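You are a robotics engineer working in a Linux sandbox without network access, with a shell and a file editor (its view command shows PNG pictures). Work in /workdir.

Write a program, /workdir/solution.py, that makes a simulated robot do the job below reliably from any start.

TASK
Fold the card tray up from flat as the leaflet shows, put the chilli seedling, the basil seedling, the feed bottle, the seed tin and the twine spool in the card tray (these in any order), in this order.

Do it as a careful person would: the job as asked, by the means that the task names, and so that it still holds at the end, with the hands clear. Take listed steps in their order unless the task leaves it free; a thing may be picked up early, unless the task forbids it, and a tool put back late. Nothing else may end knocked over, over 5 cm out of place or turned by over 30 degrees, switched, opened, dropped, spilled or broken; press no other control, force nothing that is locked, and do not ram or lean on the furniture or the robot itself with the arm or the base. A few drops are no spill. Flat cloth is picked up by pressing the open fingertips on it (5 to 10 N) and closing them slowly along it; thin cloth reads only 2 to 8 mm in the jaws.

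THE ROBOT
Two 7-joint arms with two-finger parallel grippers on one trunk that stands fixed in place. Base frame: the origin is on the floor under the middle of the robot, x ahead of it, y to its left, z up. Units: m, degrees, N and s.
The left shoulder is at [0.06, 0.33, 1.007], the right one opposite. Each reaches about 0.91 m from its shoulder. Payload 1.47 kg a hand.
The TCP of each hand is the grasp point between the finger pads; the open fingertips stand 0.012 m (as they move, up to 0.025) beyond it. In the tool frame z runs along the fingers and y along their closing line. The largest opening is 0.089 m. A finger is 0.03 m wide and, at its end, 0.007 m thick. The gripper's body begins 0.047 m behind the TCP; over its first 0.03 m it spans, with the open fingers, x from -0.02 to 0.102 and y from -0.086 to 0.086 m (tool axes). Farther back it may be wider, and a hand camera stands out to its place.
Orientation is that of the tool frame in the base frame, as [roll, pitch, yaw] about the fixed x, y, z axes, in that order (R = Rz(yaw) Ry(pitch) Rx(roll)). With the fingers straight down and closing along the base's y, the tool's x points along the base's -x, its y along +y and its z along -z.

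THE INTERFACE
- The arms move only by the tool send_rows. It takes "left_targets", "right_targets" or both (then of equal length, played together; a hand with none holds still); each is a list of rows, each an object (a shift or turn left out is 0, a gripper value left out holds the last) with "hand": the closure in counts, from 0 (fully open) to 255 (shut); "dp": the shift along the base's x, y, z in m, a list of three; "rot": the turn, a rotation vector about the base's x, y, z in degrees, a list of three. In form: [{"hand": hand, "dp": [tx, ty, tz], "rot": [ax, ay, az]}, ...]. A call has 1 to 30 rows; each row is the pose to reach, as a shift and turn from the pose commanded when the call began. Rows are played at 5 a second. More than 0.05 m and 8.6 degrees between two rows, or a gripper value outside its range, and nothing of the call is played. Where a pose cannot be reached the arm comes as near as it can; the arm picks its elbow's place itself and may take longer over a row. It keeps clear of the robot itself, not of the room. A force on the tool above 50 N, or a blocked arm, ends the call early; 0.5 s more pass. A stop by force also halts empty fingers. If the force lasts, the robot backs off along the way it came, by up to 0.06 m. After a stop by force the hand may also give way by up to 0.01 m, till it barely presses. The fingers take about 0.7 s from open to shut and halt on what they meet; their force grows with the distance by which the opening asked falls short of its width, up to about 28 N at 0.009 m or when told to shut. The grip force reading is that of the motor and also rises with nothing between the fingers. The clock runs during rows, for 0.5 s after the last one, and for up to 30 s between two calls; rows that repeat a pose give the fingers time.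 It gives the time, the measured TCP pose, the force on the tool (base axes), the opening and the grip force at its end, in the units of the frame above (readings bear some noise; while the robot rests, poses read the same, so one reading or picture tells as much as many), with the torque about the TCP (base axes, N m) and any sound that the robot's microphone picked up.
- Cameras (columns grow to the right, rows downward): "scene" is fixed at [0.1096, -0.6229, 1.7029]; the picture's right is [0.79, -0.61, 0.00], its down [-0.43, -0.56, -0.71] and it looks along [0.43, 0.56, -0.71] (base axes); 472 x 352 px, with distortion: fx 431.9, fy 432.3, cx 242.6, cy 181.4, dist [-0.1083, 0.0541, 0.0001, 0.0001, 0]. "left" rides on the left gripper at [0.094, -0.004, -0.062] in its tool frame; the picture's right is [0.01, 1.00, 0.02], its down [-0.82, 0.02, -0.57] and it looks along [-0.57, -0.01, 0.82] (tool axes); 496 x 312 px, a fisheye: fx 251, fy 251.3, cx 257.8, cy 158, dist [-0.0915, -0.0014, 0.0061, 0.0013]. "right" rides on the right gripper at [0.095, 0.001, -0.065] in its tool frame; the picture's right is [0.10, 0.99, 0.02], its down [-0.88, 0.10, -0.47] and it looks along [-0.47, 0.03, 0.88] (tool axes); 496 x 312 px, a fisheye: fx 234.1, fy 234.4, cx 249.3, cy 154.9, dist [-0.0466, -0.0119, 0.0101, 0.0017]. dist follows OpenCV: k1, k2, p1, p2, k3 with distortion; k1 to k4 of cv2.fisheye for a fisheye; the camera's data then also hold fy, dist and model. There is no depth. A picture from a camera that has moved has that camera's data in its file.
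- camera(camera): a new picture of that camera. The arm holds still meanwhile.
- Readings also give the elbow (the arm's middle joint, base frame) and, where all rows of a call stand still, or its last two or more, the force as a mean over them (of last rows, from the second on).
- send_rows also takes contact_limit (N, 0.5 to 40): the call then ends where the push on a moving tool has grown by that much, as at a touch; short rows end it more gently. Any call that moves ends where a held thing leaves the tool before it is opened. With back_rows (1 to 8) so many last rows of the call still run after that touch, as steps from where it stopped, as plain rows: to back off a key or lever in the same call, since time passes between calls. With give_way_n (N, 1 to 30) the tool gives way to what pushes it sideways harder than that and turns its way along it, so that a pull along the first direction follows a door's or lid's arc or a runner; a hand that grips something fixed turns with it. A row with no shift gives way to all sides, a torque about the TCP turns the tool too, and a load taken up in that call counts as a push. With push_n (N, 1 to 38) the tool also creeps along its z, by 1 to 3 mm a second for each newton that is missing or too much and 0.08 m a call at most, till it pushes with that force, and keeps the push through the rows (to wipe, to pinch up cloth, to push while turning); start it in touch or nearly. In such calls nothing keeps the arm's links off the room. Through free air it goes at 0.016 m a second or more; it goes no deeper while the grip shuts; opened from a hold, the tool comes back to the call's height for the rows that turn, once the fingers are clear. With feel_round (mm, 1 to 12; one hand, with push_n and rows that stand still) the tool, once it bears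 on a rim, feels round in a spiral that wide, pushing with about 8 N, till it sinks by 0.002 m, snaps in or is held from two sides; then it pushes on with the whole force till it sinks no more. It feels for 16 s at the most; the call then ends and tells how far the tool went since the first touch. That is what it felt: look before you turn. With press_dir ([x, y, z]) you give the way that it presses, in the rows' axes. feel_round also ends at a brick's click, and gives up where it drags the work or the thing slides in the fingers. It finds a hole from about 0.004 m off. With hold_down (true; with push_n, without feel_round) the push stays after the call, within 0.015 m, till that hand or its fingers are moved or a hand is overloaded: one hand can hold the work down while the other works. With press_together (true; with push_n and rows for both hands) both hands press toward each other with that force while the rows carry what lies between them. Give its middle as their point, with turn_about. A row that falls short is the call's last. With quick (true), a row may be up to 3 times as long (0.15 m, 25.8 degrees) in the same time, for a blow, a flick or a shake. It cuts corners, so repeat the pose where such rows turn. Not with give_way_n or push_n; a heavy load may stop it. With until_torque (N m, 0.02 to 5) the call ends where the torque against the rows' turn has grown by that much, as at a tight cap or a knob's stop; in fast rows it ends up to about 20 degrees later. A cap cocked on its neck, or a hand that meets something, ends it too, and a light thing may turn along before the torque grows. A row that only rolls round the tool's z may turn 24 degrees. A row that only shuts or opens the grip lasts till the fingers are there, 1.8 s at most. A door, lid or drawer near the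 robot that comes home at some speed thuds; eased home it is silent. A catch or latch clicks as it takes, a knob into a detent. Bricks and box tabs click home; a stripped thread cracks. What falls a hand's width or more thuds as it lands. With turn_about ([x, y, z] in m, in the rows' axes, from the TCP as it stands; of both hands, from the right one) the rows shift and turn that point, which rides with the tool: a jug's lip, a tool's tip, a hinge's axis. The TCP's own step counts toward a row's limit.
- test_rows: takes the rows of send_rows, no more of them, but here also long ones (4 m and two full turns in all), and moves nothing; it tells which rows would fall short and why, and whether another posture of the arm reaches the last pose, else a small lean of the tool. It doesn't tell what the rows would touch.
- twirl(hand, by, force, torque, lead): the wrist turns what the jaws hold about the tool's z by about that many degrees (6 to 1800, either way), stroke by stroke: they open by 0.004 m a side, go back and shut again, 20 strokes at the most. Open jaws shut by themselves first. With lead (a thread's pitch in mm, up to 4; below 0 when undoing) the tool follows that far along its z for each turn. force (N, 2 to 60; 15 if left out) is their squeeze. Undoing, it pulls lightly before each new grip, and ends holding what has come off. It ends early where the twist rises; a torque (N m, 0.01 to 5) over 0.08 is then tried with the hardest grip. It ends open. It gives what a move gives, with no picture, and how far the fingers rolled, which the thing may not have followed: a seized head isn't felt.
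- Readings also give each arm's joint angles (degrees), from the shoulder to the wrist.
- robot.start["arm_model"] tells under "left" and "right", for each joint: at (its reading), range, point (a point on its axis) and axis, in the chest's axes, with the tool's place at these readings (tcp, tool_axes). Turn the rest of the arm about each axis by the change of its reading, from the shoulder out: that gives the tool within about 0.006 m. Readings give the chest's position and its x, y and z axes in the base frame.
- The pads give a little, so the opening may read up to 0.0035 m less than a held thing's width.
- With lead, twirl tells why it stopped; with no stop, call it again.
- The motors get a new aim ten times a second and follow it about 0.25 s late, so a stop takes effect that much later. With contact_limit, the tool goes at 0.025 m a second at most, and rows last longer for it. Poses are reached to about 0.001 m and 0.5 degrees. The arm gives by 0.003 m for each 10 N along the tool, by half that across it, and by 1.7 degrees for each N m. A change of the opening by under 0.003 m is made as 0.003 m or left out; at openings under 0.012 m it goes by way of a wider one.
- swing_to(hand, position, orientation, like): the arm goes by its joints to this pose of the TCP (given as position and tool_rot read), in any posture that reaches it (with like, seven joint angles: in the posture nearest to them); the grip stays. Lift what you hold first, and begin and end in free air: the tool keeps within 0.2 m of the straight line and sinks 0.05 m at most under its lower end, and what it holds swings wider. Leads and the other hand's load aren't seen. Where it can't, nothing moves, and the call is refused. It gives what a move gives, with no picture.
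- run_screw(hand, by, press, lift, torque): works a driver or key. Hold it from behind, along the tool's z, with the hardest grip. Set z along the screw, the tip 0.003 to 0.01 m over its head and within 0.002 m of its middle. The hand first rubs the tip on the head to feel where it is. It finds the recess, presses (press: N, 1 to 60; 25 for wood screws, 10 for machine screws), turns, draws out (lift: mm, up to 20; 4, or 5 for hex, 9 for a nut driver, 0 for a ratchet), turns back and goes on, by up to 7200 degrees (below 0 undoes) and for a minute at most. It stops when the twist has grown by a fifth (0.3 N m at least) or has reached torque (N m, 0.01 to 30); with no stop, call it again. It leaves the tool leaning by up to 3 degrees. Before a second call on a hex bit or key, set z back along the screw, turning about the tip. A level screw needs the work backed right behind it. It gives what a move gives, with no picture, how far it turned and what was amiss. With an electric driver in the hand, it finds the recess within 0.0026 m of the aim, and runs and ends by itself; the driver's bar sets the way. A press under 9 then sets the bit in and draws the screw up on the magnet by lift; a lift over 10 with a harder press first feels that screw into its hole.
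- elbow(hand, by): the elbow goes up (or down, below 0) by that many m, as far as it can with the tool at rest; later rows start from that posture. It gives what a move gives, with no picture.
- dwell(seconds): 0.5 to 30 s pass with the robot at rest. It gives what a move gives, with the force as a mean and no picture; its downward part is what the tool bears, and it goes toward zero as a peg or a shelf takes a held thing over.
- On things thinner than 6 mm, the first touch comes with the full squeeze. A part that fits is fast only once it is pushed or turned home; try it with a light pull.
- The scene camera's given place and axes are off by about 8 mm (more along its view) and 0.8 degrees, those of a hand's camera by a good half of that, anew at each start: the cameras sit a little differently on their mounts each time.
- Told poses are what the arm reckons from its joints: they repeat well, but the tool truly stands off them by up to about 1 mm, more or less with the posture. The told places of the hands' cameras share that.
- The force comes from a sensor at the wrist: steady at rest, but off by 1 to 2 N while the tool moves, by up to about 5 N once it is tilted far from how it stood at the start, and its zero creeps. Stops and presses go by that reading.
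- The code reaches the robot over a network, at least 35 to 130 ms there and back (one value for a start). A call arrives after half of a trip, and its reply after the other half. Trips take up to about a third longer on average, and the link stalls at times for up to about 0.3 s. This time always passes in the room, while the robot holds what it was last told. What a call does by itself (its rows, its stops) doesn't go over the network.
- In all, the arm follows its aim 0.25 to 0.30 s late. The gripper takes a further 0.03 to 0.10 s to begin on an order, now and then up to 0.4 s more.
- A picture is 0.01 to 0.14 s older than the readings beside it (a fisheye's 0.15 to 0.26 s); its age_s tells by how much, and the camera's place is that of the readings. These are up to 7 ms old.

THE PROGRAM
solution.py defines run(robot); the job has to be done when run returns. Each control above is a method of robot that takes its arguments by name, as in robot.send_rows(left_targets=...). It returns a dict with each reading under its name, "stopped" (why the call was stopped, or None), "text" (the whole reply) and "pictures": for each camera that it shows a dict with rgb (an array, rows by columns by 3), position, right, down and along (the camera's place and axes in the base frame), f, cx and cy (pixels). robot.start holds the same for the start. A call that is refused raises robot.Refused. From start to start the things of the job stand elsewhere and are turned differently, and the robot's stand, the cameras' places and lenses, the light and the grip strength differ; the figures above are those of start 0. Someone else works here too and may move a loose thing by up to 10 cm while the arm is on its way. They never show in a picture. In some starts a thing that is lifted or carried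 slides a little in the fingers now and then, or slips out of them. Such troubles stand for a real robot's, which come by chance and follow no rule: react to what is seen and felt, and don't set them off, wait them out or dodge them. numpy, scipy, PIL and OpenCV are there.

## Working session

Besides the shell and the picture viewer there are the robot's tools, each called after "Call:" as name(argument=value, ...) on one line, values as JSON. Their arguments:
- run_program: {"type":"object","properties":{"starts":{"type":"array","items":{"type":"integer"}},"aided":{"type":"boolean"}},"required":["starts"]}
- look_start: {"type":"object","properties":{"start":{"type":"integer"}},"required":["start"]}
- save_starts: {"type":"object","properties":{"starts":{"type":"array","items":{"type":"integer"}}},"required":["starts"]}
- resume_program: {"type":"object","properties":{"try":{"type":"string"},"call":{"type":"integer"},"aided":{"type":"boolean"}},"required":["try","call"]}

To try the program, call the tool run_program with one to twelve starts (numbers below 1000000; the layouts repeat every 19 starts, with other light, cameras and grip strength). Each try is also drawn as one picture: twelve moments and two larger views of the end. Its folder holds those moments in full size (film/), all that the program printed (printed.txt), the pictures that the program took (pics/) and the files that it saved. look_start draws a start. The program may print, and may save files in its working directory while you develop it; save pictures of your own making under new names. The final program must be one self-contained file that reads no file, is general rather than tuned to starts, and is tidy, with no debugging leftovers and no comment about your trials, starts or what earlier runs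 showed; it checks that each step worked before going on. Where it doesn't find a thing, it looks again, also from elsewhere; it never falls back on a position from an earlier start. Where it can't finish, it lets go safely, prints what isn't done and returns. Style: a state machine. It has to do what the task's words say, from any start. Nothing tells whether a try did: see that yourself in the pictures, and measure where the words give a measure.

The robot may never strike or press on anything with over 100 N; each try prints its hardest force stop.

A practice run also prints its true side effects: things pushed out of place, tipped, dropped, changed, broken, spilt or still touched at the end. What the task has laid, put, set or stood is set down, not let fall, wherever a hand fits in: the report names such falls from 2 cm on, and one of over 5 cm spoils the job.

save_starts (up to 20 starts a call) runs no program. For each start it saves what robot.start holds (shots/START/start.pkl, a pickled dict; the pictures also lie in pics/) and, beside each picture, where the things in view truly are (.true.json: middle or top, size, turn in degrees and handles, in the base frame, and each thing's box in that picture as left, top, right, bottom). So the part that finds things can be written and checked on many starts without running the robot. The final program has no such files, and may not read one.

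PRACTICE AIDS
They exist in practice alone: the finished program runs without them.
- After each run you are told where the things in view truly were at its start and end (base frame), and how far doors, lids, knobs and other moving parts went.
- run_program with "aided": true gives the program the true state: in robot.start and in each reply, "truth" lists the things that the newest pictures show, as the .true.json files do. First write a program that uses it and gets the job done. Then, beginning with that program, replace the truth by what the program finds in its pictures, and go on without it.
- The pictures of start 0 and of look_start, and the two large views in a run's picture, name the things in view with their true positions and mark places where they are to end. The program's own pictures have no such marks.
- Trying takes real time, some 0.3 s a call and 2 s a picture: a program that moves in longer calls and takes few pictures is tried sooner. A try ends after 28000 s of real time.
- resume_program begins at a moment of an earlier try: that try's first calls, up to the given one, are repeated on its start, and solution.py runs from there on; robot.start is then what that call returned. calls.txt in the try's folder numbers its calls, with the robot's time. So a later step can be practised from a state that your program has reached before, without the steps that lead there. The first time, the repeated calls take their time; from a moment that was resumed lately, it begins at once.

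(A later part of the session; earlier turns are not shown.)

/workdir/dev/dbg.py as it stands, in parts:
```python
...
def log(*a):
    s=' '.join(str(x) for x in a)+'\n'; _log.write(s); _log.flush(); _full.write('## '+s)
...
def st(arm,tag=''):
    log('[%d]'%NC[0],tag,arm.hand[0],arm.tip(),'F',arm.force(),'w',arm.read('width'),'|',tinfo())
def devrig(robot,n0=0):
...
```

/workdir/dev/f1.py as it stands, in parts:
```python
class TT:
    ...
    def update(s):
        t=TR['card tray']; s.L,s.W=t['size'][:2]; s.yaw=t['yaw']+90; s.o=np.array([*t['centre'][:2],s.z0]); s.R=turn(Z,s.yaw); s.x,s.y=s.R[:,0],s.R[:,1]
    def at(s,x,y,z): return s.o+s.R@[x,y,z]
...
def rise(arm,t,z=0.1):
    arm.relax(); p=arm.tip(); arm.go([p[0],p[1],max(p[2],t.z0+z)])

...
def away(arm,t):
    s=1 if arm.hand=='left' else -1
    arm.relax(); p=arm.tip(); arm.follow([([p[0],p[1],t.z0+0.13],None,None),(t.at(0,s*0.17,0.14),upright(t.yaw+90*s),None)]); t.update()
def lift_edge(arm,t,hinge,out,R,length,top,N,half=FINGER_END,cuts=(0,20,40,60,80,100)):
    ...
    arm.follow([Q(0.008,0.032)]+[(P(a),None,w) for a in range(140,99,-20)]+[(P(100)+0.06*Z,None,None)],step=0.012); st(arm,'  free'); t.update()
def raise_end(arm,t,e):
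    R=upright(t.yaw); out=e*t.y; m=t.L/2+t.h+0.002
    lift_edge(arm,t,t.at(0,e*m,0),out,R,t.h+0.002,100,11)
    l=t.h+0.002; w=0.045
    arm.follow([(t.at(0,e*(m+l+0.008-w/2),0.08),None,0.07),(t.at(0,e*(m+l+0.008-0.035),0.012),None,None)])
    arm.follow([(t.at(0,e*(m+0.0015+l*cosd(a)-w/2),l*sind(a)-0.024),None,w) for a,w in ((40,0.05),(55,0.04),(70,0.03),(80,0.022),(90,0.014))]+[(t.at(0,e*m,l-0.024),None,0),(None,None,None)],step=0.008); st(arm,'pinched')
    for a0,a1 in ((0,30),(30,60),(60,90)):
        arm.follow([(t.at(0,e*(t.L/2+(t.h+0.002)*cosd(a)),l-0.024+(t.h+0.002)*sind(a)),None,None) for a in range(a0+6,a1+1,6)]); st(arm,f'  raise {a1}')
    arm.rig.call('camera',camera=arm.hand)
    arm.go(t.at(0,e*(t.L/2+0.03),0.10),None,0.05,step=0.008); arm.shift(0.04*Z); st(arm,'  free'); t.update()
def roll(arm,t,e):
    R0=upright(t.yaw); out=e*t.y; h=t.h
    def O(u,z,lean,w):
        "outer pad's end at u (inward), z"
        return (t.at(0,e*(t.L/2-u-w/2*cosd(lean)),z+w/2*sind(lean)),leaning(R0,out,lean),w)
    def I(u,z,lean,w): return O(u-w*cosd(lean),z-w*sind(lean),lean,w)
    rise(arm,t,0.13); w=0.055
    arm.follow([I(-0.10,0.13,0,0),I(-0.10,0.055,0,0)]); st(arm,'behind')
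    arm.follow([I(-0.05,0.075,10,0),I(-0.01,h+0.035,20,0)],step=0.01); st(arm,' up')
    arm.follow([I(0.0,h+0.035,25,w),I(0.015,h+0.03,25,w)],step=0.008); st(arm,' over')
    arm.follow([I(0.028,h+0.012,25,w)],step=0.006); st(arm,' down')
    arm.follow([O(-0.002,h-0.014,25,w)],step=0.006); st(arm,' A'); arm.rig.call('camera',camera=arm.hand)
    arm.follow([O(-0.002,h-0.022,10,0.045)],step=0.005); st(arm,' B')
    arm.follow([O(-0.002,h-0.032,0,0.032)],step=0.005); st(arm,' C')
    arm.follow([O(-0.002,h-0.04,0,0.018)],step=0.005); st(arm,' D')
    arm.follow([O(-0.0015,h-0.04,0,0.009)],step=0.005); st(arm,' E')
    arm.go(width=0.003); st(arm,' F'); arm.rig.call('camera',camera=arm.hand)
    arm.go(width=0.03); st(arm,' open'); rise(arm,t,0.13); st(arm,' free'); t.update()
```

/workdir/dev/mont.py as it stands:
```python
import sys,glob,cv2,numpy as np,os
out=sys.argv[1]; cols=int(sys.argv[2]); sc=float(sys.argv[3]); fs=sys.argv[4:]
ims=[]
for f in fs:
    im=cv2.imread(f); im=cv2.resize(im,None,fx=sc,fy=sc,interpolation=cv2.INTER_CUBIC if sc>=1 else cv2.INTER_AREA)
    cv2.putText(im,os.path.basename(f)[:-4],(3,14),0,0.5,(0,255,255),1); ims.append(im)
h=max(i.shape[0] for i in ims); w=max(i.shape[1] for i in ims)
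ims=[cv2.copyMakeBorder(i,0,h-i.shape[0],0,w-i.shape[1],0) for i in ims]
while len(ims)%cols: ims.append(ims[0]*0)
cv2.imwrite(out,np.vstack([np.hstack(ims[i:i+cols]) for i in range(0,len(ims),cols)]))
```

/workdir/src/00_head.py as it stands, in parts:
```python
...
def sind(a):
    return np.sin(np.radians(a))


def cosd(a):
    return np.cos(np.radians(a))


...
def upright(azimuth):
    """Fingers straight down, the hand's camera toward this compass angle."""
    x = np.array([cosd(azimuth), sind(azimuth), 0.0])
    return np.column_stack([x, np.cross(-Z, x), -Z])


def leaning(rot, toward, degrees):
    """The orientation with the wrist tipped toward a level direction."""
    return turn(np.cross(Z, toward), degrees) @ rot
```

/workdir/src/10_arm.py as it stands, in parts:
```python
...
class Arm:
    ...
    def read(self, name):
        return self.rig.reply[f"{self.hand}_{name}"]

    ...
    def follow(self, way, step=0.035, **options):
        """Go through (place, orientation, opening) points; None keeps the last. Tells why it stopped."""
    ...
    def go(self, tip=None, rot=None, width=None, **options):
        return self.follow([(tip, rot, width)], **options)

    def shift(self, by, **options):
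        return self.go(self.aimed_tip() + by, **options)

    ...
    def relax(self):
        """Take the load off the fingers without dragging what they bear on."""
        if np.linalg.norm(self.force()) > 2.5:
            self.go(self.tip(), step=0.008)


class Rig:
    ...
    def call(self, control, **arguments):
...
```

```bash
cd /workdir && ls $(dev/L)/pics $(dev/L)/film; python3 dev/mont.py v/a.png 3 1.0 $(dev/L)/pics/*.png; grep -E "^(5[6-9]|6[0-5]|7[4-9]|8[0-3]) " $(dev/L)/full.txt | cut -c1-190
```

```text
/workdir/runs/018_start8/film:
00_0s.png
01_17s.png
02_35s.png
03_55s.png
04_73s.png
05_90s.png
06_108s.png
07_130s.png
08_155s.png
09_186s.png
10_218s.png
11_248s.png

/workdir/runs/018_start8/pics:
067_left.json
067_left.png
068_left.json
068_left.png
092_left.json
092_left.png
111_right.json
111_right.png
130_right.json
130_right.png
141_right.json
141_right.png
147_right.json
147_right.png
154_left.json
154_left.png
56 send_rows left t=117.5 p[0.4987 0.3707 0.8731] F[0.0, 0.2, 0.1] w0.0 g21.9 q[ -1  -1  -5 130   0  51  83] | bw=82 fw=84 lfe=-9 rfe=-9 [0.496, 0.201, 0.735] -91.0 t0 []
57 send_rows left t=119.5 p[0.3549 0.3473 0.7551] F[0.2, 0.0, -0.1] w0.0495 g0.1 q[ -1  -9  -3 164  -1  25  86] | bw=82 fw=84 lfe=-9 rfe=-9 [0.496, 0.201, 0.735] -91.0 t0 []
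58 send_rows left t=123.6 p[0.43   0.2855 0.7556] F[0.6, 0.6, 0.0] w0.0495 g0.4 q[  5   4   2 149   0  27  96] | bw=82 fw=84 lfe=142 rfe=-9 [0.499, 0.199, 0.735] -93.0 t0 []
59 send_rows left t=127.0 p[0.4288 0.2688 0.7557] F[3.5, -0.9, 0.1] w0.0099 g8.8 q[  6   3   3 149  -1  27  99] | bw=82 fw=89 lfe=172 rfe=-9 [0.497, 0.199, 0.735] -92.0 t0 []
60 send_rows left t=130.5 p[0.4345 0.315  0.8156] F[-0.2, -0.1, -0.1] w0.0495 g0.1 q[  2  -6   0 147   0  39  92] | bw=82 fw=81 lfe=92 rfe=-9 [0.497, 0.199, 0.735] -92.0 t0 []
61 send_rows left t=131.3 p[0.4342 0.315  0.8154] F[-0.1, -0.3, -0.1] w0.0495 g0.0 q[  2  -6   0 147   0  39  92] | bw=82 fw=81 lfe=92 rfe=-9 [0.497, 0.199, 0.735] -92.0 t0 []
62 send_rows left t=133.9 p[0.6433 0.338  0.7548] F[-0.8, -0.2, -0.2] w0.0495 g0.1 q[  0  35  -2 100   1  44  86] | bw=82 fw=81 lfe=92 rfe=-9 [0.497, 0.199, 0.735] -92.0 t0 []
63 send_rows left t=138.0 p[0.5672 0.2827 0.7567] F[3.4, 2.8, 1.3] w0.0495 g0.1 q[  6  24  -1 120   0  37  93] | bw=100 fw=81 lbe=20 lfe=92 low=-2 lwt=2 rfe=-9 [0.477, 0.182, 0.736] -82.0 t0
64 send_rows left t=141.4 p[0.5675 0.2636 0.7554] F[0.4, 0.3, 0.0] w0.0073 g0.0 q[  8  24  -1 119   0  37  95] | bw=82 fw=81 lbe=12 lfe=91 lwt=2 rfe=-9 [0.477, 0.183, 0.735] -82.0 t0 []
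65 send_rows left t=144.8 p[0.5622 0.3102 0.8156] F[0.2, 0.2, -0.3] w0.0502 g0.0 q[  5  16  -2 119   1  45  90] | bw=82 fw=81 lbe=13 lfe=91 lwt=2 rfe=-9 [0.473, 0.185, 0.735] -79.0 t0 []
74 send_rows right t=158.1 p[0.5051 0.0179 0.8736] F[0.2, 0.1, 0.2] w0.0 g21.2 q[ 40  22  -3 100   1  58 116] | bw=82 fw=81 lbe=13 lfe=91 rfe=-9 [0.473, 0.185, 0.735] -79.0 t0 []
75 send_rows right t=160.2 p[0.3604 0.0169 0.7558] F[0.3, 0.0, 0.4] w0.0495 g0.1 q[ 48  17   1 131  -1  33 129] | bw=82 fw=81 lbe=13 lfe=91 rfe=-9 [0.473, 0.185, 0.735] -79.0 t0 []
76 send_rows right t=164.2 p[0.4238 0.0914 0.7555] F[0.7, -0.5, 0.6] w0.0495 g0.2 q[ 49  31   1 107  -1  42 129] | bw=82 fw=85 lbe=13 lfe=91 rfe=138 [0.473, 0.185, 0.735] -79.0 t0 []
77 send_rows right t=167.5 p[0.4177 0.107  0.7547] F[0.0, 0.7, 0.2] w0.0106 g9.1 q[ 50  32   1 105  -1  43 130] | bw=82 fw=90 lbe=13 lfe=91 rfe=172 [0.473, 0.185, 0.735] -79.0 t0 []
78 send_rows right t=170.9 p[0.4333 0.0624 0.8156] F[0.0, 0.0, -0.1] w0.0502 g0.1 q[ 46  22   0 110   0  48 126] | bw=82 fw=82 lbe=13 lfe=91 rfe=91 [0.473, 0.185, 0.735] -79.0 t0 []
79 send_rows right t=171.8 p[0.4333 0.0624 0.8152] F[0.0, -0.1, 0.0] w0.0502 g0.1 q[ 46  22   0 110   0  48 126] | bw=82 fw=82 lbe=13 lfe=91 rfe=91 [0.473, 0.185, 0.735] -79.0 t0 []
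80 send_rows right t=174.2 p[0.6401 0.0717 0.7548] F[0.4, 0.0, -0.1] w0.0502 g0.0 q[ 36  63  -2  50   2  66 113] | bw=82 fw=82 lbe=13 lfe=91 rfe=91 [0.473, 0.185, 0.735] -79.0 t0 []
81 send_rows right t=179.0 p[0.5546 0.1163 0.7551] F[-0.5, -0.3, 0.7] w0.0502 g0.6 q[ 43  52  -2  72   2  57 120] | bw=79 fw=82 lbe=13 lfe=91 rbe=144 rfe=91 [0.466, 0.188, 0.735] -82.0 t0 []
82 send_rows right t=181.9 p[0.5514 0.1335 0.7548] F[-4.4, -0.9, 2.4] w0.0106 g7.4 q[ 44  54  -2  66   2  60 121] | bw=88 fw=82 lbe=13 lfe=91 rbe=172 rfe=91 [0.47, 0.188, 0.735] -80.0 t0 []
83 send_rows right t=185.5 p[0.5562 0.0861 0.8149] F[0.4, 0.0, 0.2] w0.0495 g0.0 q[ 42  42  -2  77   2  60 118] | bw=79 fw=82 lbe=13 lfe=91 rbe=92 rfe=91 [0.47, 0.188, 0.735] -80.0 t0 []
```

View /workdir/v/a.png

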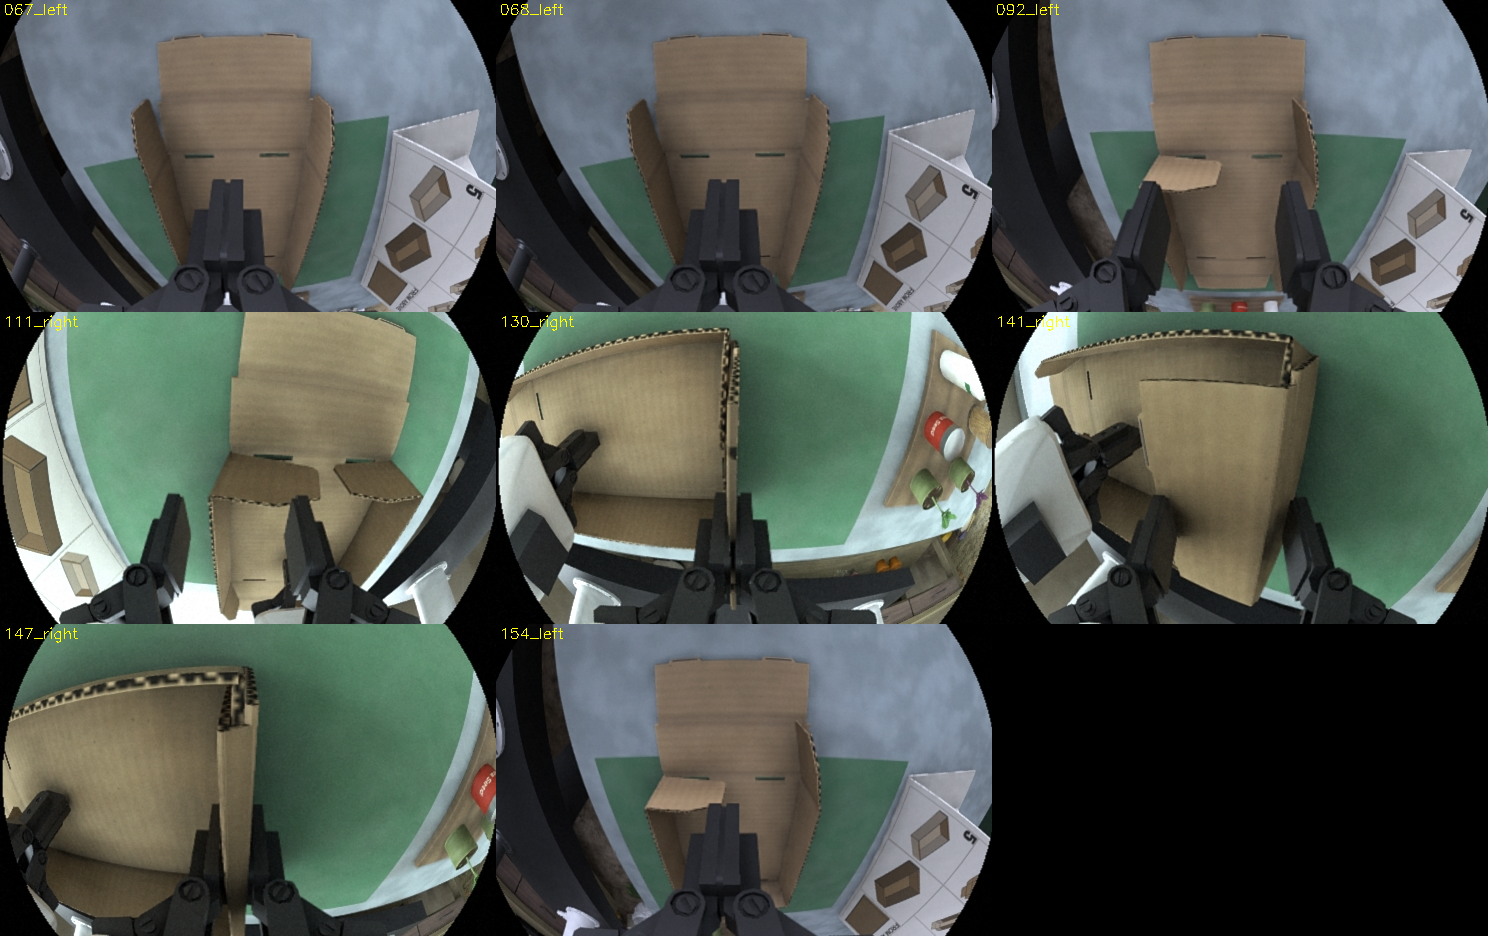

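View /workdir/runs/018_start8/film.png

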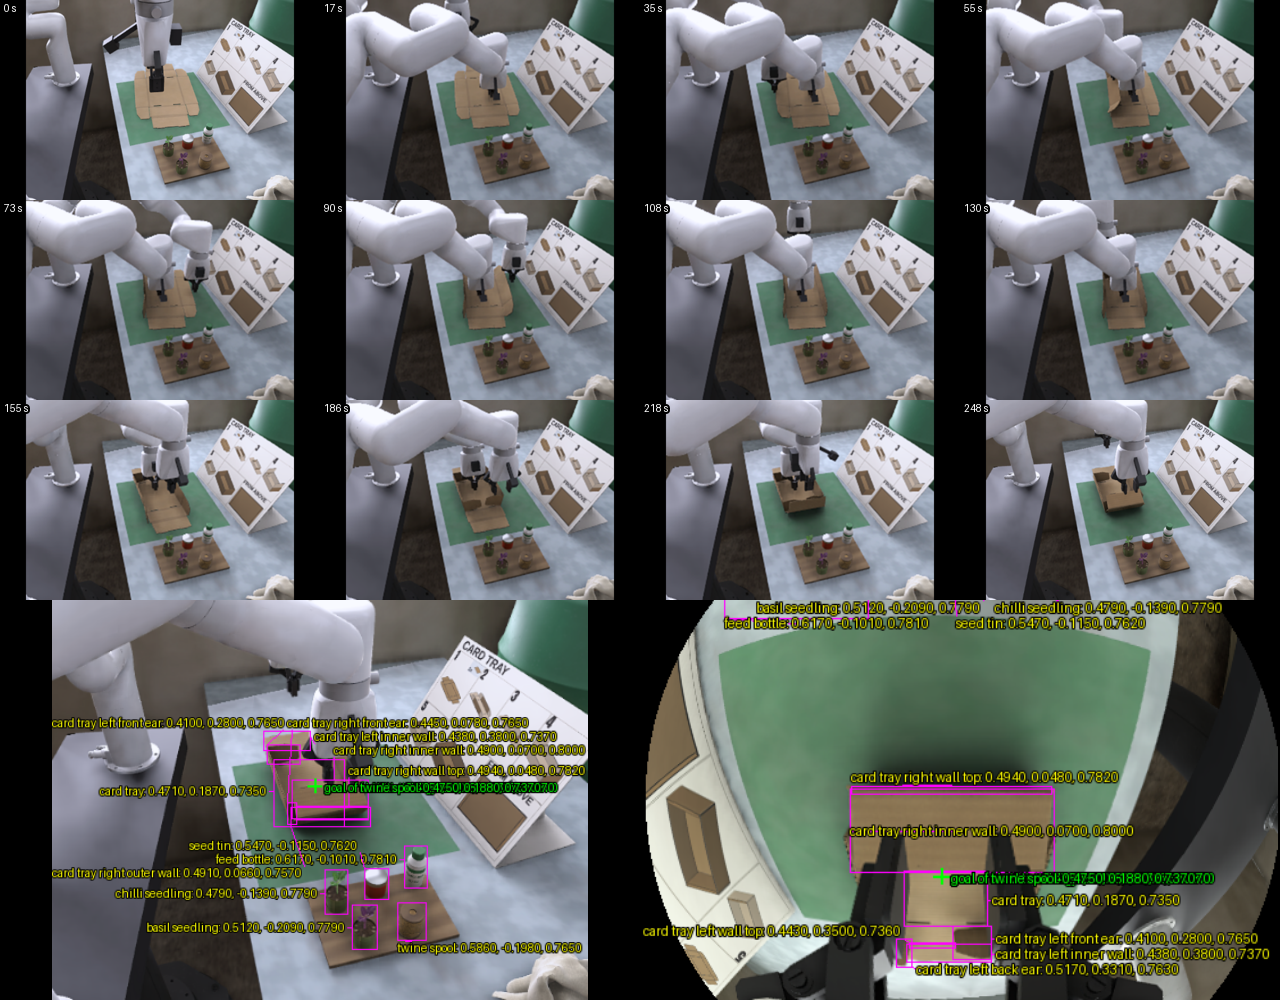

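```bash
cd /workdir && grep -n camera runs/018_start8/calls.txt; python3 - <<'E'
s=open('dev/f1.py').read()
i=s.index("def raise_end"); j=s.index("def roll")
s=s[:i]+'''def raise_end(arm,t,e):
    lift_edge(arm,t,t.at(0,e*t.L/2,0),e*t.y,upright(t.yaw),2*t.h+0.004,60,6)
'''+s[j:]
i=s.index("    rise(arm,t,0.13); w=0.055"); j=s.index("    arm.follow([I(0.028,h+0.012")
s=s[:i]+'''    w=0.055; F=2*h+0.004
    arm.follow([I(-F*cosd(a)-0.02,F*sind(a)+0.01,0,0) for a in (60,45,30,15)]+[I(-F-0.012,0.02,0,0)]); st(arm,'behind')
    arm.follow([I(-F*cosd(a)-0.007,F*sind(a)-0.02-0.012*(a-20)/70,25*(a-20)/70,0) for a in range(20,91,10)],step=0.012); st(arm,' up')
    arm.follow([I(0.0,h+0.03,25,w),I(0.015,h+0.025,25,w)],step=0.008); st(arm,' over')
'''+s[j:]
open('dev/f1.py','w').write(s)
E
cat > dev/e8.py <<'E'
def run(robot):
  try:
    g=devrig(robot,83); l,r=g.left,g.right
    g.call('camera',camera='right'); t=TT(0.056,0.7330)
    raise_end(r,t,-1)
    roll(r,t,-1)
    away(r,t); away(l,t); g.call('camera',camera='left')
  except Exception: log(traceback.format_exc())
E
dev/mk dev/f1.py dev/e8.py
```

```text
3:3 11.6 s camera
49:49 107.7 s camera
50:50 107.8 s camera
69:69 150.3 s camera
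84:84 185.6 s camera
101:101 215.2 s camera
110:110 230.1 s camera
116:116 237.5 s camera
122:122 247.6 s camera
```

Call:
resume_program(try="018_start8", call=83, aided=true)

```text
start 8: the program ran to its end; ended at 230 s after 28 calls; force stops 0; side effects: none; picture: runs/019_start8/film.png
truly, at the start (base frame, m): card tray middle [0.506, 0.206, 0.735], turned -90.0 degrees; chilli seedling middle [0.479, -0.139, 0.779], turned 141.0 degrees; card tray inside top [0.51, 0.206, 0.737], turned -90.0 degrees; basil seedling middle [0.512, -0.209, 0.779], turned 135.0 degrees; feed bottle middle [0.617, -0.101, 0.781], turned -22.0 degrees; seed tin middle [0.547, -0.115, 0.762], turned 144.0 degrees; twine spool middle [0.586, -0.198, 0.765], turned -144.0 degrees; card tray front wall middle [0.405, 0.205, 0.735], turned to 0.0 degrees (shut 90.0, open 0.0); parts board middle [0.548, -0.161, 0.738], turned -81.0 degrees; card tray left front ear middle [0.405, 0.34, 0.735], turned to 0.0 degrees (shut 90.0, open 0.0); card tray right front ear middle [0.407, 0.071, 0.735], turned to 0.0 degrees (shut 90.0, open 0.0); card tray right inner wall middle [0.507, 0.011, 0.735], turned to 0.0 degrees (shut 90.0, open 0.0); card tray left outer wall middle [0.505, 0.34, 0.735], turned to 0.0 degrees (shut 90.0, open 0.0); card tray right outer wall middle [0.507, 0.073, 0.735], turned to 0.0 degrees (shut 90.0, open 0.0); card tray right wall top middle [0.507, 0.041, 0.735], turned to 0.0 degrees (shut 90.0, open 0.0); card tray left wall top middle [0.505, 0.371, 0.735], turned to 0.0 degrees (shut 90.0, open 0.0)
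truly, at the end (base frame, m): card tray middle [0.47, 0.187, 0.735], turned -80.0 degrees; chilli seedling middle [0.479, -0.139, 0.779], turned 141.0 degrees; card tray inside top [0.475, 0.188, 0.737], turned -80.0 degrees; basil seedling middle [0.512, -0.209, 0.779], turned 135.0 degrees; feed bottle middle [0.617, -0.101, 0.781], turned -22.0 degrees; seed tin middle [0.547, -0.115, 0.762], turned 144.0 degrees; twine spool middle [0.586, -0.198, 0.765], turned -144.0 degrees; card tray right back ear middle [0.533, 0.095, 0.768], turned to 90.2 degrees (shut 90.0, open 0.0); card tray left front ear middle [0.409, 0.28, 0.766], turned to 91.2 degrees (shut 90.0, open 0.0); card tray right front ear middle [0.443, 0.079, 0.766], turned to 89.9 degrees (shut 90.0, open 0.0); card tray left back ear middle [0.518, 0.331, 0.763], turned to 12.6 degrees (shut 90.0, open 0.0); card tray left wall top middle [0.443, 0.35, 0.736], turned to 0.2 degrees (shut 90.0, open 0.0); card tray right wall top middle [0.498, 0.025, 0.737], turned to 0.1 degrees (shut 90.0, open 0.0); card tray left inner wall middle [0.438, 0.38, 0.737], turned to 1.0 degrees (shut 90.0, open 0.0); card tray right inner wall middle [0.503, -0.005, 0.737], turned to 0.3 degrees (shut 90.0, open 0.0); card tray left outer wall middle [0.448, 0.319, 0.736], turned to 0.4 degrees (shut 90.0, open 0.0)
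truly, parts that move: card tray front wall turns from 90 (shut) to 0 (open) degrees: 0 at the start, 0 to 90.2 on the way, 81.6 at the end; card tray left front ear turns from 90 (shut) to 0 (open) degrees: 0 at the start, -8.7 to 172 on the way, 91.2 at the end; card tray right front ear turns from 90 (shut) to 0 (open) degrees: 0 at the start, -8.7 to 172 on the way, 89.9 at the end; card tray right inner wall turns from 90 (shut) to 0 (open) degrees: 0 at the start, 0 to 7.7 on the way, 0.3 at the end; card tray left outer wall turns from 90 (shut) to 0 (open) degrees: 0 at the start, -2.1 to 0.4 on the way, 0.4 at the end; card tray right outer wall turns from 90 (shut) to 0 (open) degrees: 0 at the start, 0 to 11.2 on the way, 1.1 at the end; card tray right wall top turns from 90 (shut) to 0 (open) degrees: 0 at the start, 0 to 8.5 on the way, 0.1 at the end; card tray left wall top turns from 90 (shut) to 0 (open) degrees: 0 at the start, 0 to 1.7 on the way, 0.2 at the end
```

```bash
cd /workdir && cut -c1-200 $(dev/L)/log.txt
```

```text
[88]   in r [ 0.5103 -0.0365  0.7327] F [-0.7 -7.9  5.9] w 0.0 | bw=79 fw=82 lbe=13 lfe=91 rbe=92 rfe=91 [0.47, 0.188, 0.735] -80.0 t0
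[89]   load [-0.0986 -0.0169 -0.5   ] r [ 0.5103 -0.0364  0.7327] F [ 0.7 -5.4  4.7] w 0.0 | bw=79 fw=82 lbe=13 lfe=91 rbe=92 rfe=91 [0.47, 0.188, 0.735] -80.0 t0
[90]   lift 20 r [ 0.5082 -0.0294  0.7699] F [ 1.9 -3.6  0.3] w 0.0 | bw=79 fw=82 lbe=13 lfe=91 rbe=92 rfe=91 riw=8 row=11 rwt=8 [0.47, 0.188, 0.735] -80.0 t0
[91]   lift 40 r [ 0.5026 -0.0042  0.804 ] F [ 0.3 -0.1 -0.1] w 0.0 | bw=79 fw=82 lbe=13 lfe=91 rbe=92 rfe=91 [0.47, 0.188, 0.735] -80.0 t0
[92]   lift 60 r [0.4968 0.0322 0.8232] F [0.2 0.  0. ] w 0.0 | bw=79 fw=82 lbe=13 lfe=91 rbe=92 rfe=91 [0.47, 0.188, 0.735] -80.0 t0
[93] released r [0.4982 0.0226 0.8632] F [0.2 0.2 0.2] w 0.0 | bw=79 fw=82 lbe=13 lfe=91 rbe=92 rfe=91 [0.47, 0.188, 0.735] -80.0 t0
[94] behind r [ 0.5111 -0.0423  0.7531] F [ 0.3 -0.4  0.5] w 0.0 | bw=79 fw=82 lbe=13 lfe=91 rbe=92 rfe=91 [0.47, 0.188, 0.735] -80.0 t0
[95]  up r [0.49   0.0768 0.8171] F [ 0.2 -0.2  0.2] w 0.0 | bw=79 fw=82 lbe=13 lfe=91 rbe=92 rfe=91 [0.47, 0.188, 0.735] -80.0 t0
[96]  over r [0.4902 0.0741 0.8022] F [0.5 0.  0.3] w 0.0551 | bw=79 fw=82 lbe=13 lfe=91 rbe=92 rfe=91 [0.47, 0.188, 0.735] -80.0 t0
[97]  down r [0.4879 0.0869 0.7893] F [0.3 0.  0.3] w 0.0551 | bw=79 fw=82 lbe=13 lfe=91 rbe=92 rfe=91 [0.47, 0.188, 0.735] -80.0 t0
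[98]  A r [0.4843 0.1063 0.7867] F [ 0.2 -0.1  0.4] w 0.0551 | bw=79 fw=82 lbe=13 lfe=91 rbe=92 rfe=91 [0.47, 0.188, 0.735] -80.0 t0
[100]  B r [0.4849 0.1038 0.7711] F [0.2 0.  0.4] w 0.0446 | bw=79 fw=82 lbe=13 lfe=91 rbe=92 rfe=91 [0.47, 0.188, 0.735] -80.0 t0
[101]  C r [0.4863 0.0978 0.7571] F [0.1 0.2 0.4] w 0.0323 | bw=79 fw=82 lbe=13 lfe=91 rbe=92 rfe=91 [0.47, 0.188, 0.735] -80.0 t0
[102]  D r [0.4871 0.0904 0.7485] F [0.1 0.2 0.6] w 0.0182 | bw=79 fw=82 lbe=13 lfe=91 rbe=92 rfe=91 [0.47, 0.188, 0.735] -80.0 t0
[103]  E r [0.4872 0.0867 0.7482] F [0.2 0.2 0.4] w 0.0096 | bw=79 fw=82 lbe=13 lfe=91 rbe=92 rfe=91 [0.47, 0.188, 0.735] -80.0 t0
[104]  F r [0.4883 0.0868 0.7489] F [0.2 0.2 0.4] w 0.0036 | bw=79 fw=82 lbe=13 lfe=91 rbe=90 rfe=90 [0.47, 0.188, 0.735] -80.0 t0
[106]  open r [0.488  0.0867 0.7489] F [0.2 0.2 0.4] w 0.0297 | bw=79 fw=82 lbe=13 lfe=91 rbe=90 rfe=90 [0.47, 0.188, 0.735] -80.0 t0
[107]  free r [0.488  0.086  0.8626] F [ 0.4 -0.1  0. ] w 0.0297 | bw=79 fw=82 lbe=13 lfe=91 rbe=90 rfe=90 [0.47, 0.188, 0.735] -80.0 t0
```

```bash
cd /workdir && cat > dev/e8.py <<'E'
def run(robot):
  try:
    g=devrig(robot,115); l,r=g.left,g.right
    g.call('camera',camera='right'); t=TT(0.056,0.7330)
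    r.go(width=0.0135); st(r,'loose')
    r.go(t.at(0,-t.L/2+0.003,0.035),upright(t.yaw),step=0.005); st(r,'up')
    r.go(width=0); r.go(); st(r,'shut')
    for i in range(12):
        if r.shift(-0.003*Z): break
        st(r,f'down {r.read("finger_force")}')
    g.call('camera',camera='right')
    r.relax(); r.go(width=0.03); st(r,' open'); rise(r,t,0.13); st(r,' free')
  except Exception: log(traceback.format_exc())
E
dev/mk dev/f1.py dev/e8.py
```

```text
(no output)
```

Call:
resume_program(try="018_start8", call=115, aided=true)

```text
start 8: the program ran to its end; ended at 258 s after 21 calls; force stops 0; side effects: order tray is still touched; picture: runs/020_start8/film.png
truly, at the start (base frame, m): card tray middle [0.506, 0.206, 0.735], turned -90.0 degrees; chilli seedling middle [0.479, -0.139, 0.779], turned 141.0 degrees; card tray inside top [0.51, 0.206, 0.737], turned -90.0 degrees; basil seedling middle [0.512, -0.209, 0.779], turned 135.0 degrees; feed bottle middle [0.617, -0.101, 0.781], turned -22.0 degrees; seed tin middle [0.547, -0.115, 0.762], turned 144.0 degrees; twine spool middle [0.586, -0.198, 0.765], turned -144.0 degrees; card tray front wall middle [0.405, 0.205, 0.735], turned to 0.0 degrees (shut 90.0, open 0.0); parts board middle [0.548, -0.161, 0.738], turned -81.0 degrees; card tray left front ear middle [0.405, 0.34, 0.735], turned to 0.0 degrees (shut 90.0, open 0.0); card tray right front ear middle [0.407, 0.071, 0.735], turned to 0.0 degrees (shut 90.0, open 0.0); card tray right inner wall middle [0.507, 0.011, 0.735], turned to 0.0 degrees (shut 90.0, open 0.0); card tray left outer wall middle [0.505, 0.34, 0.735], turned to 0.0 degrees (shut 90.0, open 0.0); card tray right outer wall middle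 [0.507, 0.073, 0.735], turned to 0.0 degrees (shut 90.0, open 0.0); card tray right wall top middle [0.507, 0.041, 0.735], turned to 0.0 degrees (shut 90.0, open 0.0); card tray left wall top middle [0.505, 0.371, 0.735], turned to 0.0 degrees (shut 90.0, open 0.0)
truly, at the end (base frame, m): card tray middle [0.472, 0.188, 0.735], turned -80.0 degrees; chilli seedling middle [0.479, -0.139, 0.779], turned 141.0 degrees; card tray inside top [0.476, 0.188, 0.737], turned -80.0 degrees; basil seedling middle [0.512, -0.209, 0.779], turned 135.0 degrees; feed bottle middle [0.617, -0.101, 0.781], turned -22.0 degrees; seed tin middle [0.547, -0.115, 0.762], turned 144.0 degrees; twine spool middle [0.586, -0.198, 0.765], turned -144.0 degrees; card tray left front ear middle [0.411, 0.28, 0.765], turned to 91.2 degrees (shut 90.0, open 0.0); card tray front wall middle [0.397, 0.174, 0.763], turned to 83.8 degrees (shut 90.0, open 0.0); card tray back wall middle [0.547, 0.201, 0.763], turned to 82.1 degrees (shut 90.0, open 0.0); card tray right inner wall middle [0.492, 0.075, 0.796], turned to 71.8 degrees (shut 90.0, open 0.0); card tray left outer wall middle [0.448, 0.319, 0.736], turned to 0.4 degrees (shut 90.0, open 0.0); card tray right wall top middle [0.497, 0.05, 0.783], turned to 34.5 degrees (shut 90.0, open 0.0); card tray left back ear middle [0.516, 0.332, 0.763], turned to 12.6 degrees (shut 90.0, open 0.0); card tray right back ear middle [0.534, 0.094, 0.766], turned to 88.2 degrees (shut 90.0, open 0.0); card tray right front ear middle [0.447, 0.078, 0.765], turned to 88.2 degrees (shut 90.0, open 0.0)
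truly, parts that move: card tray front wall turns from 90 (shut) to 0 (open) degrees: 0 at the start, 0 to 83.8 on the way, 83.8 at the end; card tray left front ear turns from 90 (shut) to 0 (open) degrees: 0 at the start, 0 to 91.2 on the way, 91.2 at the end; card tray right front ear turns from 90 (shut) to 0 (open) degrees: 0 at the start, 0 to 91 on the way, 88.2 at the end; card tray right inner wall turns from 90 (shut) to 0 (open) degrees: 0 at the start, 0 to 123.4 on the way, 71.8 at the end; card tray left outer wall turns from 90 (shut) to 0 (open) degrees: 0 at the start, 0 to 0.4 on the way, 0.4 at the end; card tray right outer wall turns from 90 (shut) to 0 (open) degrees: 0 at the start, 0 to 90.6 on the way, 89.1 at the end; card tray right wall top turns from 90 (shut) to 0 (open) degrees: 0 at the start, 0 to 61.1 on the way, 34.5 at the end; card tray left wall top turns from 90 (shut) to 0 (open) degrees: 0 at the start, 0 to 0 on the way, 0 at the end
```

```bash
cd /workdir && cut -c1-200 $(dev/L)/log.txt
```

```text
[117] loose r [0.4882 0.088  0.7499] F [0.5 2.7 1.9] w 0.0139 | bw=83 fw=83 lfe=91 rbe=90 rfe=90 riw=121 row=90 rwt=53 [0.47, 0.188, 0.735] -80.0 t0
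[118] up r [0.4858 0.0883 0.7674] F [-0.2  3.  -1.1] w 0.0139 | bw=83 fw=83 lfe=91 rbe=90 rfe=90 riw=119 row=90 rwt=48 [0.47, 0.187, 0.735] -80.0 t0
[120] shut r [0.4871 0.0863 0.7675] F [-1.6 -1.7  0.3] w 0.0092 | bw=84 fw=84 lfe=91 rbe=90 rfe=90 riw=121 row=90 rwt=58 [0.471, 0.187, 0.735] -80.0 t0
[121] down 22.6 r [0.4871 0.0863 0.7675] F [-2.7 -3.8  2.6] w 0.0092 | bw=84 fw=84 lfe=91 rbe=90 rfe=90 riw=121 row=90 rwt=58 [0.471, 0.187, 0.735] -80.0 t0
[122] down 22.4 r [0.4872 0.0864 0.7675] F [-4.9 -6.1  7.7] w 0.0092 | bw=84 fw=84 lfe=91 rbe=90 rfe=90 riw=121 row=90 rwt=59 [0.471, 0.187, 0.735] -80.0 t0
[123] down 22.6 r [0.4873 0.0864 0.7675] F [-7.  -8.3 12.9] w 0.0092 | bw=84 fw=84 lfe=91 rbe=90 rfe=90 riw=120 row=90 rwt=59 [0.471, 0.187, 0.735] -80.0 t0
[124] down 22.7 r [0.4876 0.0864 0.7673] F [ -8.7 -10.2  17.7] w 0.0092 | bw=84 fw=84 lfe=91 rbe=90 rfe=90 riw=120 row=90 rwt=59 [0.471, 0.187, 0.735] -80.0 t0
[125] down 22.8 r [0.4881 0.0867 0.7674] F [-10.4 -12.2  22.6] w 0.0092 | bw=84 fw=84 lfe=91 rbe=90 rfe=90 riw=120 row=90 rwt=60 [0.472, 0.188, 0.735] -80.0 t0
[126] down 23.0 r [0.489  0.087  0.7665] F [-10.  -12.   24.9] w 0.0092 | bw=84 fw=84 lfe=91 rbe=90 rfe=90 riw=119 row=90 rwt=60 [0.472, 0.188, 0.735] -80.0 t0
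[127] down 23.0 r [0.4898 0.0868 0.7642] F [ -8.9 -12.1  25.9] w 0.0092 | bw=84 fw=84 lfe=91 rbe=90 rfe=90 riw=119 row=90 rwt=60 [0.472, 0.188, 0.735] -80.0 t0
[128] down 23.3 r [0.4908 0.0871 0.7619] F [ -8.1 -12.   26.3] w 0.0092 | bw=84 fw=84 lfe=91 rbe=90 rfe=90 riw=119 row=90 rwt=60 [0.472, 0.188, 0.735] -80.0 t0
[129] down 22.8 r [0.4916 0.0875 0.7595] F [ -7.2 -11.7  26.4] w 0.0092 | bw=84 fw=84 lfe=91 rbe=90 rfe=90 riw=119 row=90 rwt=61 [0.472, 0.188, 0.735] -80.0 t0
[130] down 23.0 r [0.4922 0.0875 0.7572] F [ -6.6 -10.9  27. ] w 0.0092 | bw=84 fw=84 lfe=91 rbe=90 rfe=90 riw=119 row=90 rwt=61 [0.472, 0.188, 0.735] -80.0 t0
[131] down 23.5 r [0.4932 0.0876 0.7552] F [ -5.2 -10.7  27.4] w 0.0092 | bw=84 fw=84 lfe=91 rbe=90 rfe=90 riw=119 row=90 rwt=61 [0.472, 0.188, 0.735] -80.0 t0
[132] down 22.8 r [0.4939 0.0876 0.7524] F [ -4.2 -10.7  27.6] w 0.0092 | bw=84 fw=84 lfe=91 rbe=90 rfe=90 riw=118 row=90 rwt=61 [0.472, 0.188, 0.735] -80.0 t0
[135]  open r [0.493  0.0884 0.755 ] F [0.8 1.6 1.3] w 0.0304 | bw=84 fw=84 lfe=91 rbe=90 rfe=90 riw=111 row=89 rwt=51 [0.472, 0.188, 0.735] -80.0 t0
[136]  free r [0.492  0.0889 0.864 ] F [0.1 0.  0.1] w 0.03 | bw=82 fw=84 lbe=13 lfe=91 rbe=88 rfe=88 riw=72 row=89 rwt=34 [0.472, 0.188, 0.735] -80.0 t0
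```

```bash
cd /workdir && python3 - <<'E'
s=open('dev/f1.py').read()
i=s.index("def raise_end")
s=s[:i]+'''def raise_end(arm,t,e):
    R0=upright(t.yaw); out=e*t.y; H=t.h+0.0012; l=t.h+0.004
    def O(u,z,lean,w): return (t.at(0,e*(t.L/2-u-w/2*cosd(lean)),z+w/2*sind(lean)),leaning(R0,out,lean),w)
    lift_edge(arm,t,t.at(0,e*(t.L/2+H),0),out,R0,l,50,11,cuts=(0,20,35))
    arm.follow([O(-H-l+0.003,0.07,30,0.05),O(-H-l+0.003,0.006,30,0.05)]); st(arm,'beside')
    def G(row,tilt,lean,w,depth): return O(-H*cosd(row)-l*cosd(tilt)+depth*sind(lean)-0.0015,H*sind(row)+l*sind(tilt)-depth*cosd(lean),lean,w)
    arm.follow([G(3,32,30,0.045,0.024),G(8,45,30,0.035,0.024),G(14,55,30,0.02,0.024),G(18,60,30,0,0.024),(None,None,None)],step=0.007); st(arm,'pinched')
    for a0,a1 in ((18,42),(42,66),(66,90)):
        arm.follow([G(a,max(a,60),90-max(a,60),0,0.024) for a in range(a0+6,a1+1,6)]); st(arm,f'  raise {a1}')
    arm.go(t.at(0,e*(t.L/2+0.03),0.10),None,0.05,step=0.008); arm.shift(0.04*Z); st(arm,'  free'); t.update()
def roll(arm,t,e,w=0.024,rad=0.018):
    R0=upright(t.yaw); out=e*t.y; h=t.h
    def O(u,z,lean,w): return (t.at(0,e*(t.L/2-u-w/2*cosd(lean)),z+w/2*sind(lean)),leaning(R0,out,lean),w)
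    def I(u,z,lean,w): return O(u-w*cosd(lean),z-w*sind(lean),lean,w)
    arm.follow([I(-0.11,0.13,0,0),I(-0.11,0.055,0,0)]); st(arm,'behind')
    arm.follow([I(-0.055,0.065,15,0),I(-0.025,h+0.018,25,0)],step=0.01); st(arm,' up')
    for a in range(0,111,22):
        arm.follow([I(-0.002+rad*sind(a),h+0.002+rad*cosd(a),25,w)],step=0.005); st(arm,f' wipe {a}')
    arm.rig.call('camera',camera=arm.hand)
    arm.follow([O(-0.002,h-0.020,12,w)],step=0.005); st(arm,' B')
    arm.follow([O(-0.002,h-0.028,0,w)],step=0.005); st(arm,' C')
    arm.follow([O(-0.002,h-0.04,0,0.018)],step=0.005); st(arm,' D')
    arm.follow([O(-0.0015,h-0.04,0,0.009)],step=0.005); st(arm,' E')
    arm.go(width=0.0); st(arm,' F'); arm.rig.call('camera',camera=arm.hand)
    arm.go(width=0.03); st(arm,' open'); rise(arm,t,0.13); st(arm,' free'); t.update()
'''
open('dev/f1.py','w').write(s)
E
cat > dev/e8.py <<'E'
def run(robot):
  try:
    g=devrig(robot,83); l,r=g.left,g.right
    g.call('camera',camera='right'); t=TT(0.056,0.7330)
    raise_end(r,t,-1)
    roll(r,t,-1)
  except Exception: log(traceback.format_exc())
E
dev/mk dev/f1.py dev/e8.py
```

```text
(no output)
```

Call:
resume_program(try="018_start8", call=83, aided=true)

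```text
start 8: the program ran to its end; ended at 239 s after 35 calls; force stops 0; side effects: order tray is still touched; picture: runs/021_start8/film.png
truly, at the start (base frame, m): card tray middle [0.506, 0.206, 0.735], turned -90.0 degrees; chilli seedling middle [0.479, -0.139, 0.779], turned 141.0 degrees; card tray inside top [0.51, 0.206, 0.737], turned -90.0 degrees; basil seedling middle [0.512, -0.209, 0.779], turned 135.0 degrees; feed bottle middle [0.617, -0.101, 0.781], turned -22.0 degrees; seed tin middle [0.547, -0.115, 0.762], turned 144.0 degrees; twine spool middle [0.586, -0.198, 0.765], turned -144.0 degrees; card tray front wall middle [0.405, 0.205, 0.735], turned to 0.0 degrees (shut 90.0, open 0.0); parts board middle [0.548, -0.161, 0.738], turned -81.0 degrees; card tray left front ear middle [0.405, 0.34, 0.735], turned to 0.0 degrees (shut 90.0, open 0.0); card tray right front ear middle [0.407, 0.071, 0.735], turned to 0.0 degrees (shut 90.0, open 0.0); card tray right inner wall middle [0.507, 0.011, 0.735], turned to 0.0 degrees (shut 90.0, open 0.0); card tray left outer wall middle [0.505, 0.34, 0.735], turned to 0.0 degrees (shut 90.0, open 0.0); card tray right outer wall middle [0.507, 0.073, 0.735], turned to 0.0 degrees (shut 90.0, open 0.0); card tray right wall top middle [0.507, 0.041, 0.735], turned to 0.0 degrees (shut 90.0, open 0.0); card tray left wall top middle [0.505, 0.371, 0.735], turned to 0.0 degrees (shut 90.0, open 0.0)
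truly, at the end (base frame, m): card tray middle [0.471, 0.188, 0.735], turned -80.0 degrees; chilli seedling middle [0.479, -0.139, 0.779], turned 141.0 degrees; card tray inside top [0.475, 0.188, 0.737], turned -80.0 degrees; basil seedling middle [0.512, -0.209, 0.779], turned 135.0 degrees; feed bottle middle [0.617, -0.101, 0.781], turned -22.0 degrees; seed tin middle [0.547, -0.115, 0.762], turned 144.0 degrees; twine spool middle [0.586, -0.198, 0.765], turned -144.0 degrees; card tray right inner wall middle [0.493, 0.057, 0.813], turned to 18.1 degrees (shut 90.0, open 0.0); card tray left front ear middle [0.409, 0.28, 0.767], turned to 91.2 degrees (shut 90.0, open 0.0); card tray front wall middle [0.394, 0.175, 0.763], turned to 81.1 degrees (shut 90.0, open 0.0); card tray back wall middle [0.547, 0.201, 0.763], turned to 79.7 degrees (shut 90.0, open 0.0); card tray left outer wall middle [0.448, 0.319, 0.736], turned to 0.4 degrees (shut 90.0, open 0.0); card tray right wall top middle [0.494, 0.05, 0.784], turned to 32.6 degrees (shut 90.0, open 0.0); card tray left back ear middle [0.518, 0.331, 0.763], turned to 12.6 degrees (shut 90.0, open 0.0); card tray right back ear middle [0.533, 0.096, 0.767], turned to 92.3 degrees (shut 90.0, open 0.0); card tray right front ear middle [0.443, 0.08, 0.767], turned to 90.9 degrees (shut 90.0, open 0.0)
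truly, parts that move: card tray front wall turns from 90 (shut) to 0 (open) degrees: 0 at the start, 0 to 81.6 on the way, 81.1 at the end; card tray left front ear turns from 90 (shut) to 0 (open) degrees: 0 at the start, 0 to 91.2 on the way, 91.2 at the end; card tray right front ear turns from 90 (shut) to 0 (open) degrees: 0 at the start, 0 to 122.8 on the way, 90.9 at the end; card tray right inner wall turns from 90 (shut) to 0 (open) degrees: 0 at the start, 0 to 42.8 on the way, 18.1 at the end; card tray left outer wall turns from 90 (shut) to 0 (open) degrees: 0 at the start, 0 to 0.4 on the way, 0.4 at the end; card tray right outer wall turns from 90 (shut) to 0 (open) degrees: 0 at the start, 0 to 93.8 on the way, 89.9 at the end; card tray right wall top turns from 90 (shut) to 0 (open) degrees: 0 at the start, -0.5 to 59.7 on the way, 32.6 at the end; card tray left wall top turns from 90 (shut) to 0 (open) degrees: 0 at the start, 0 to 0 on the way, 0 at the end
```

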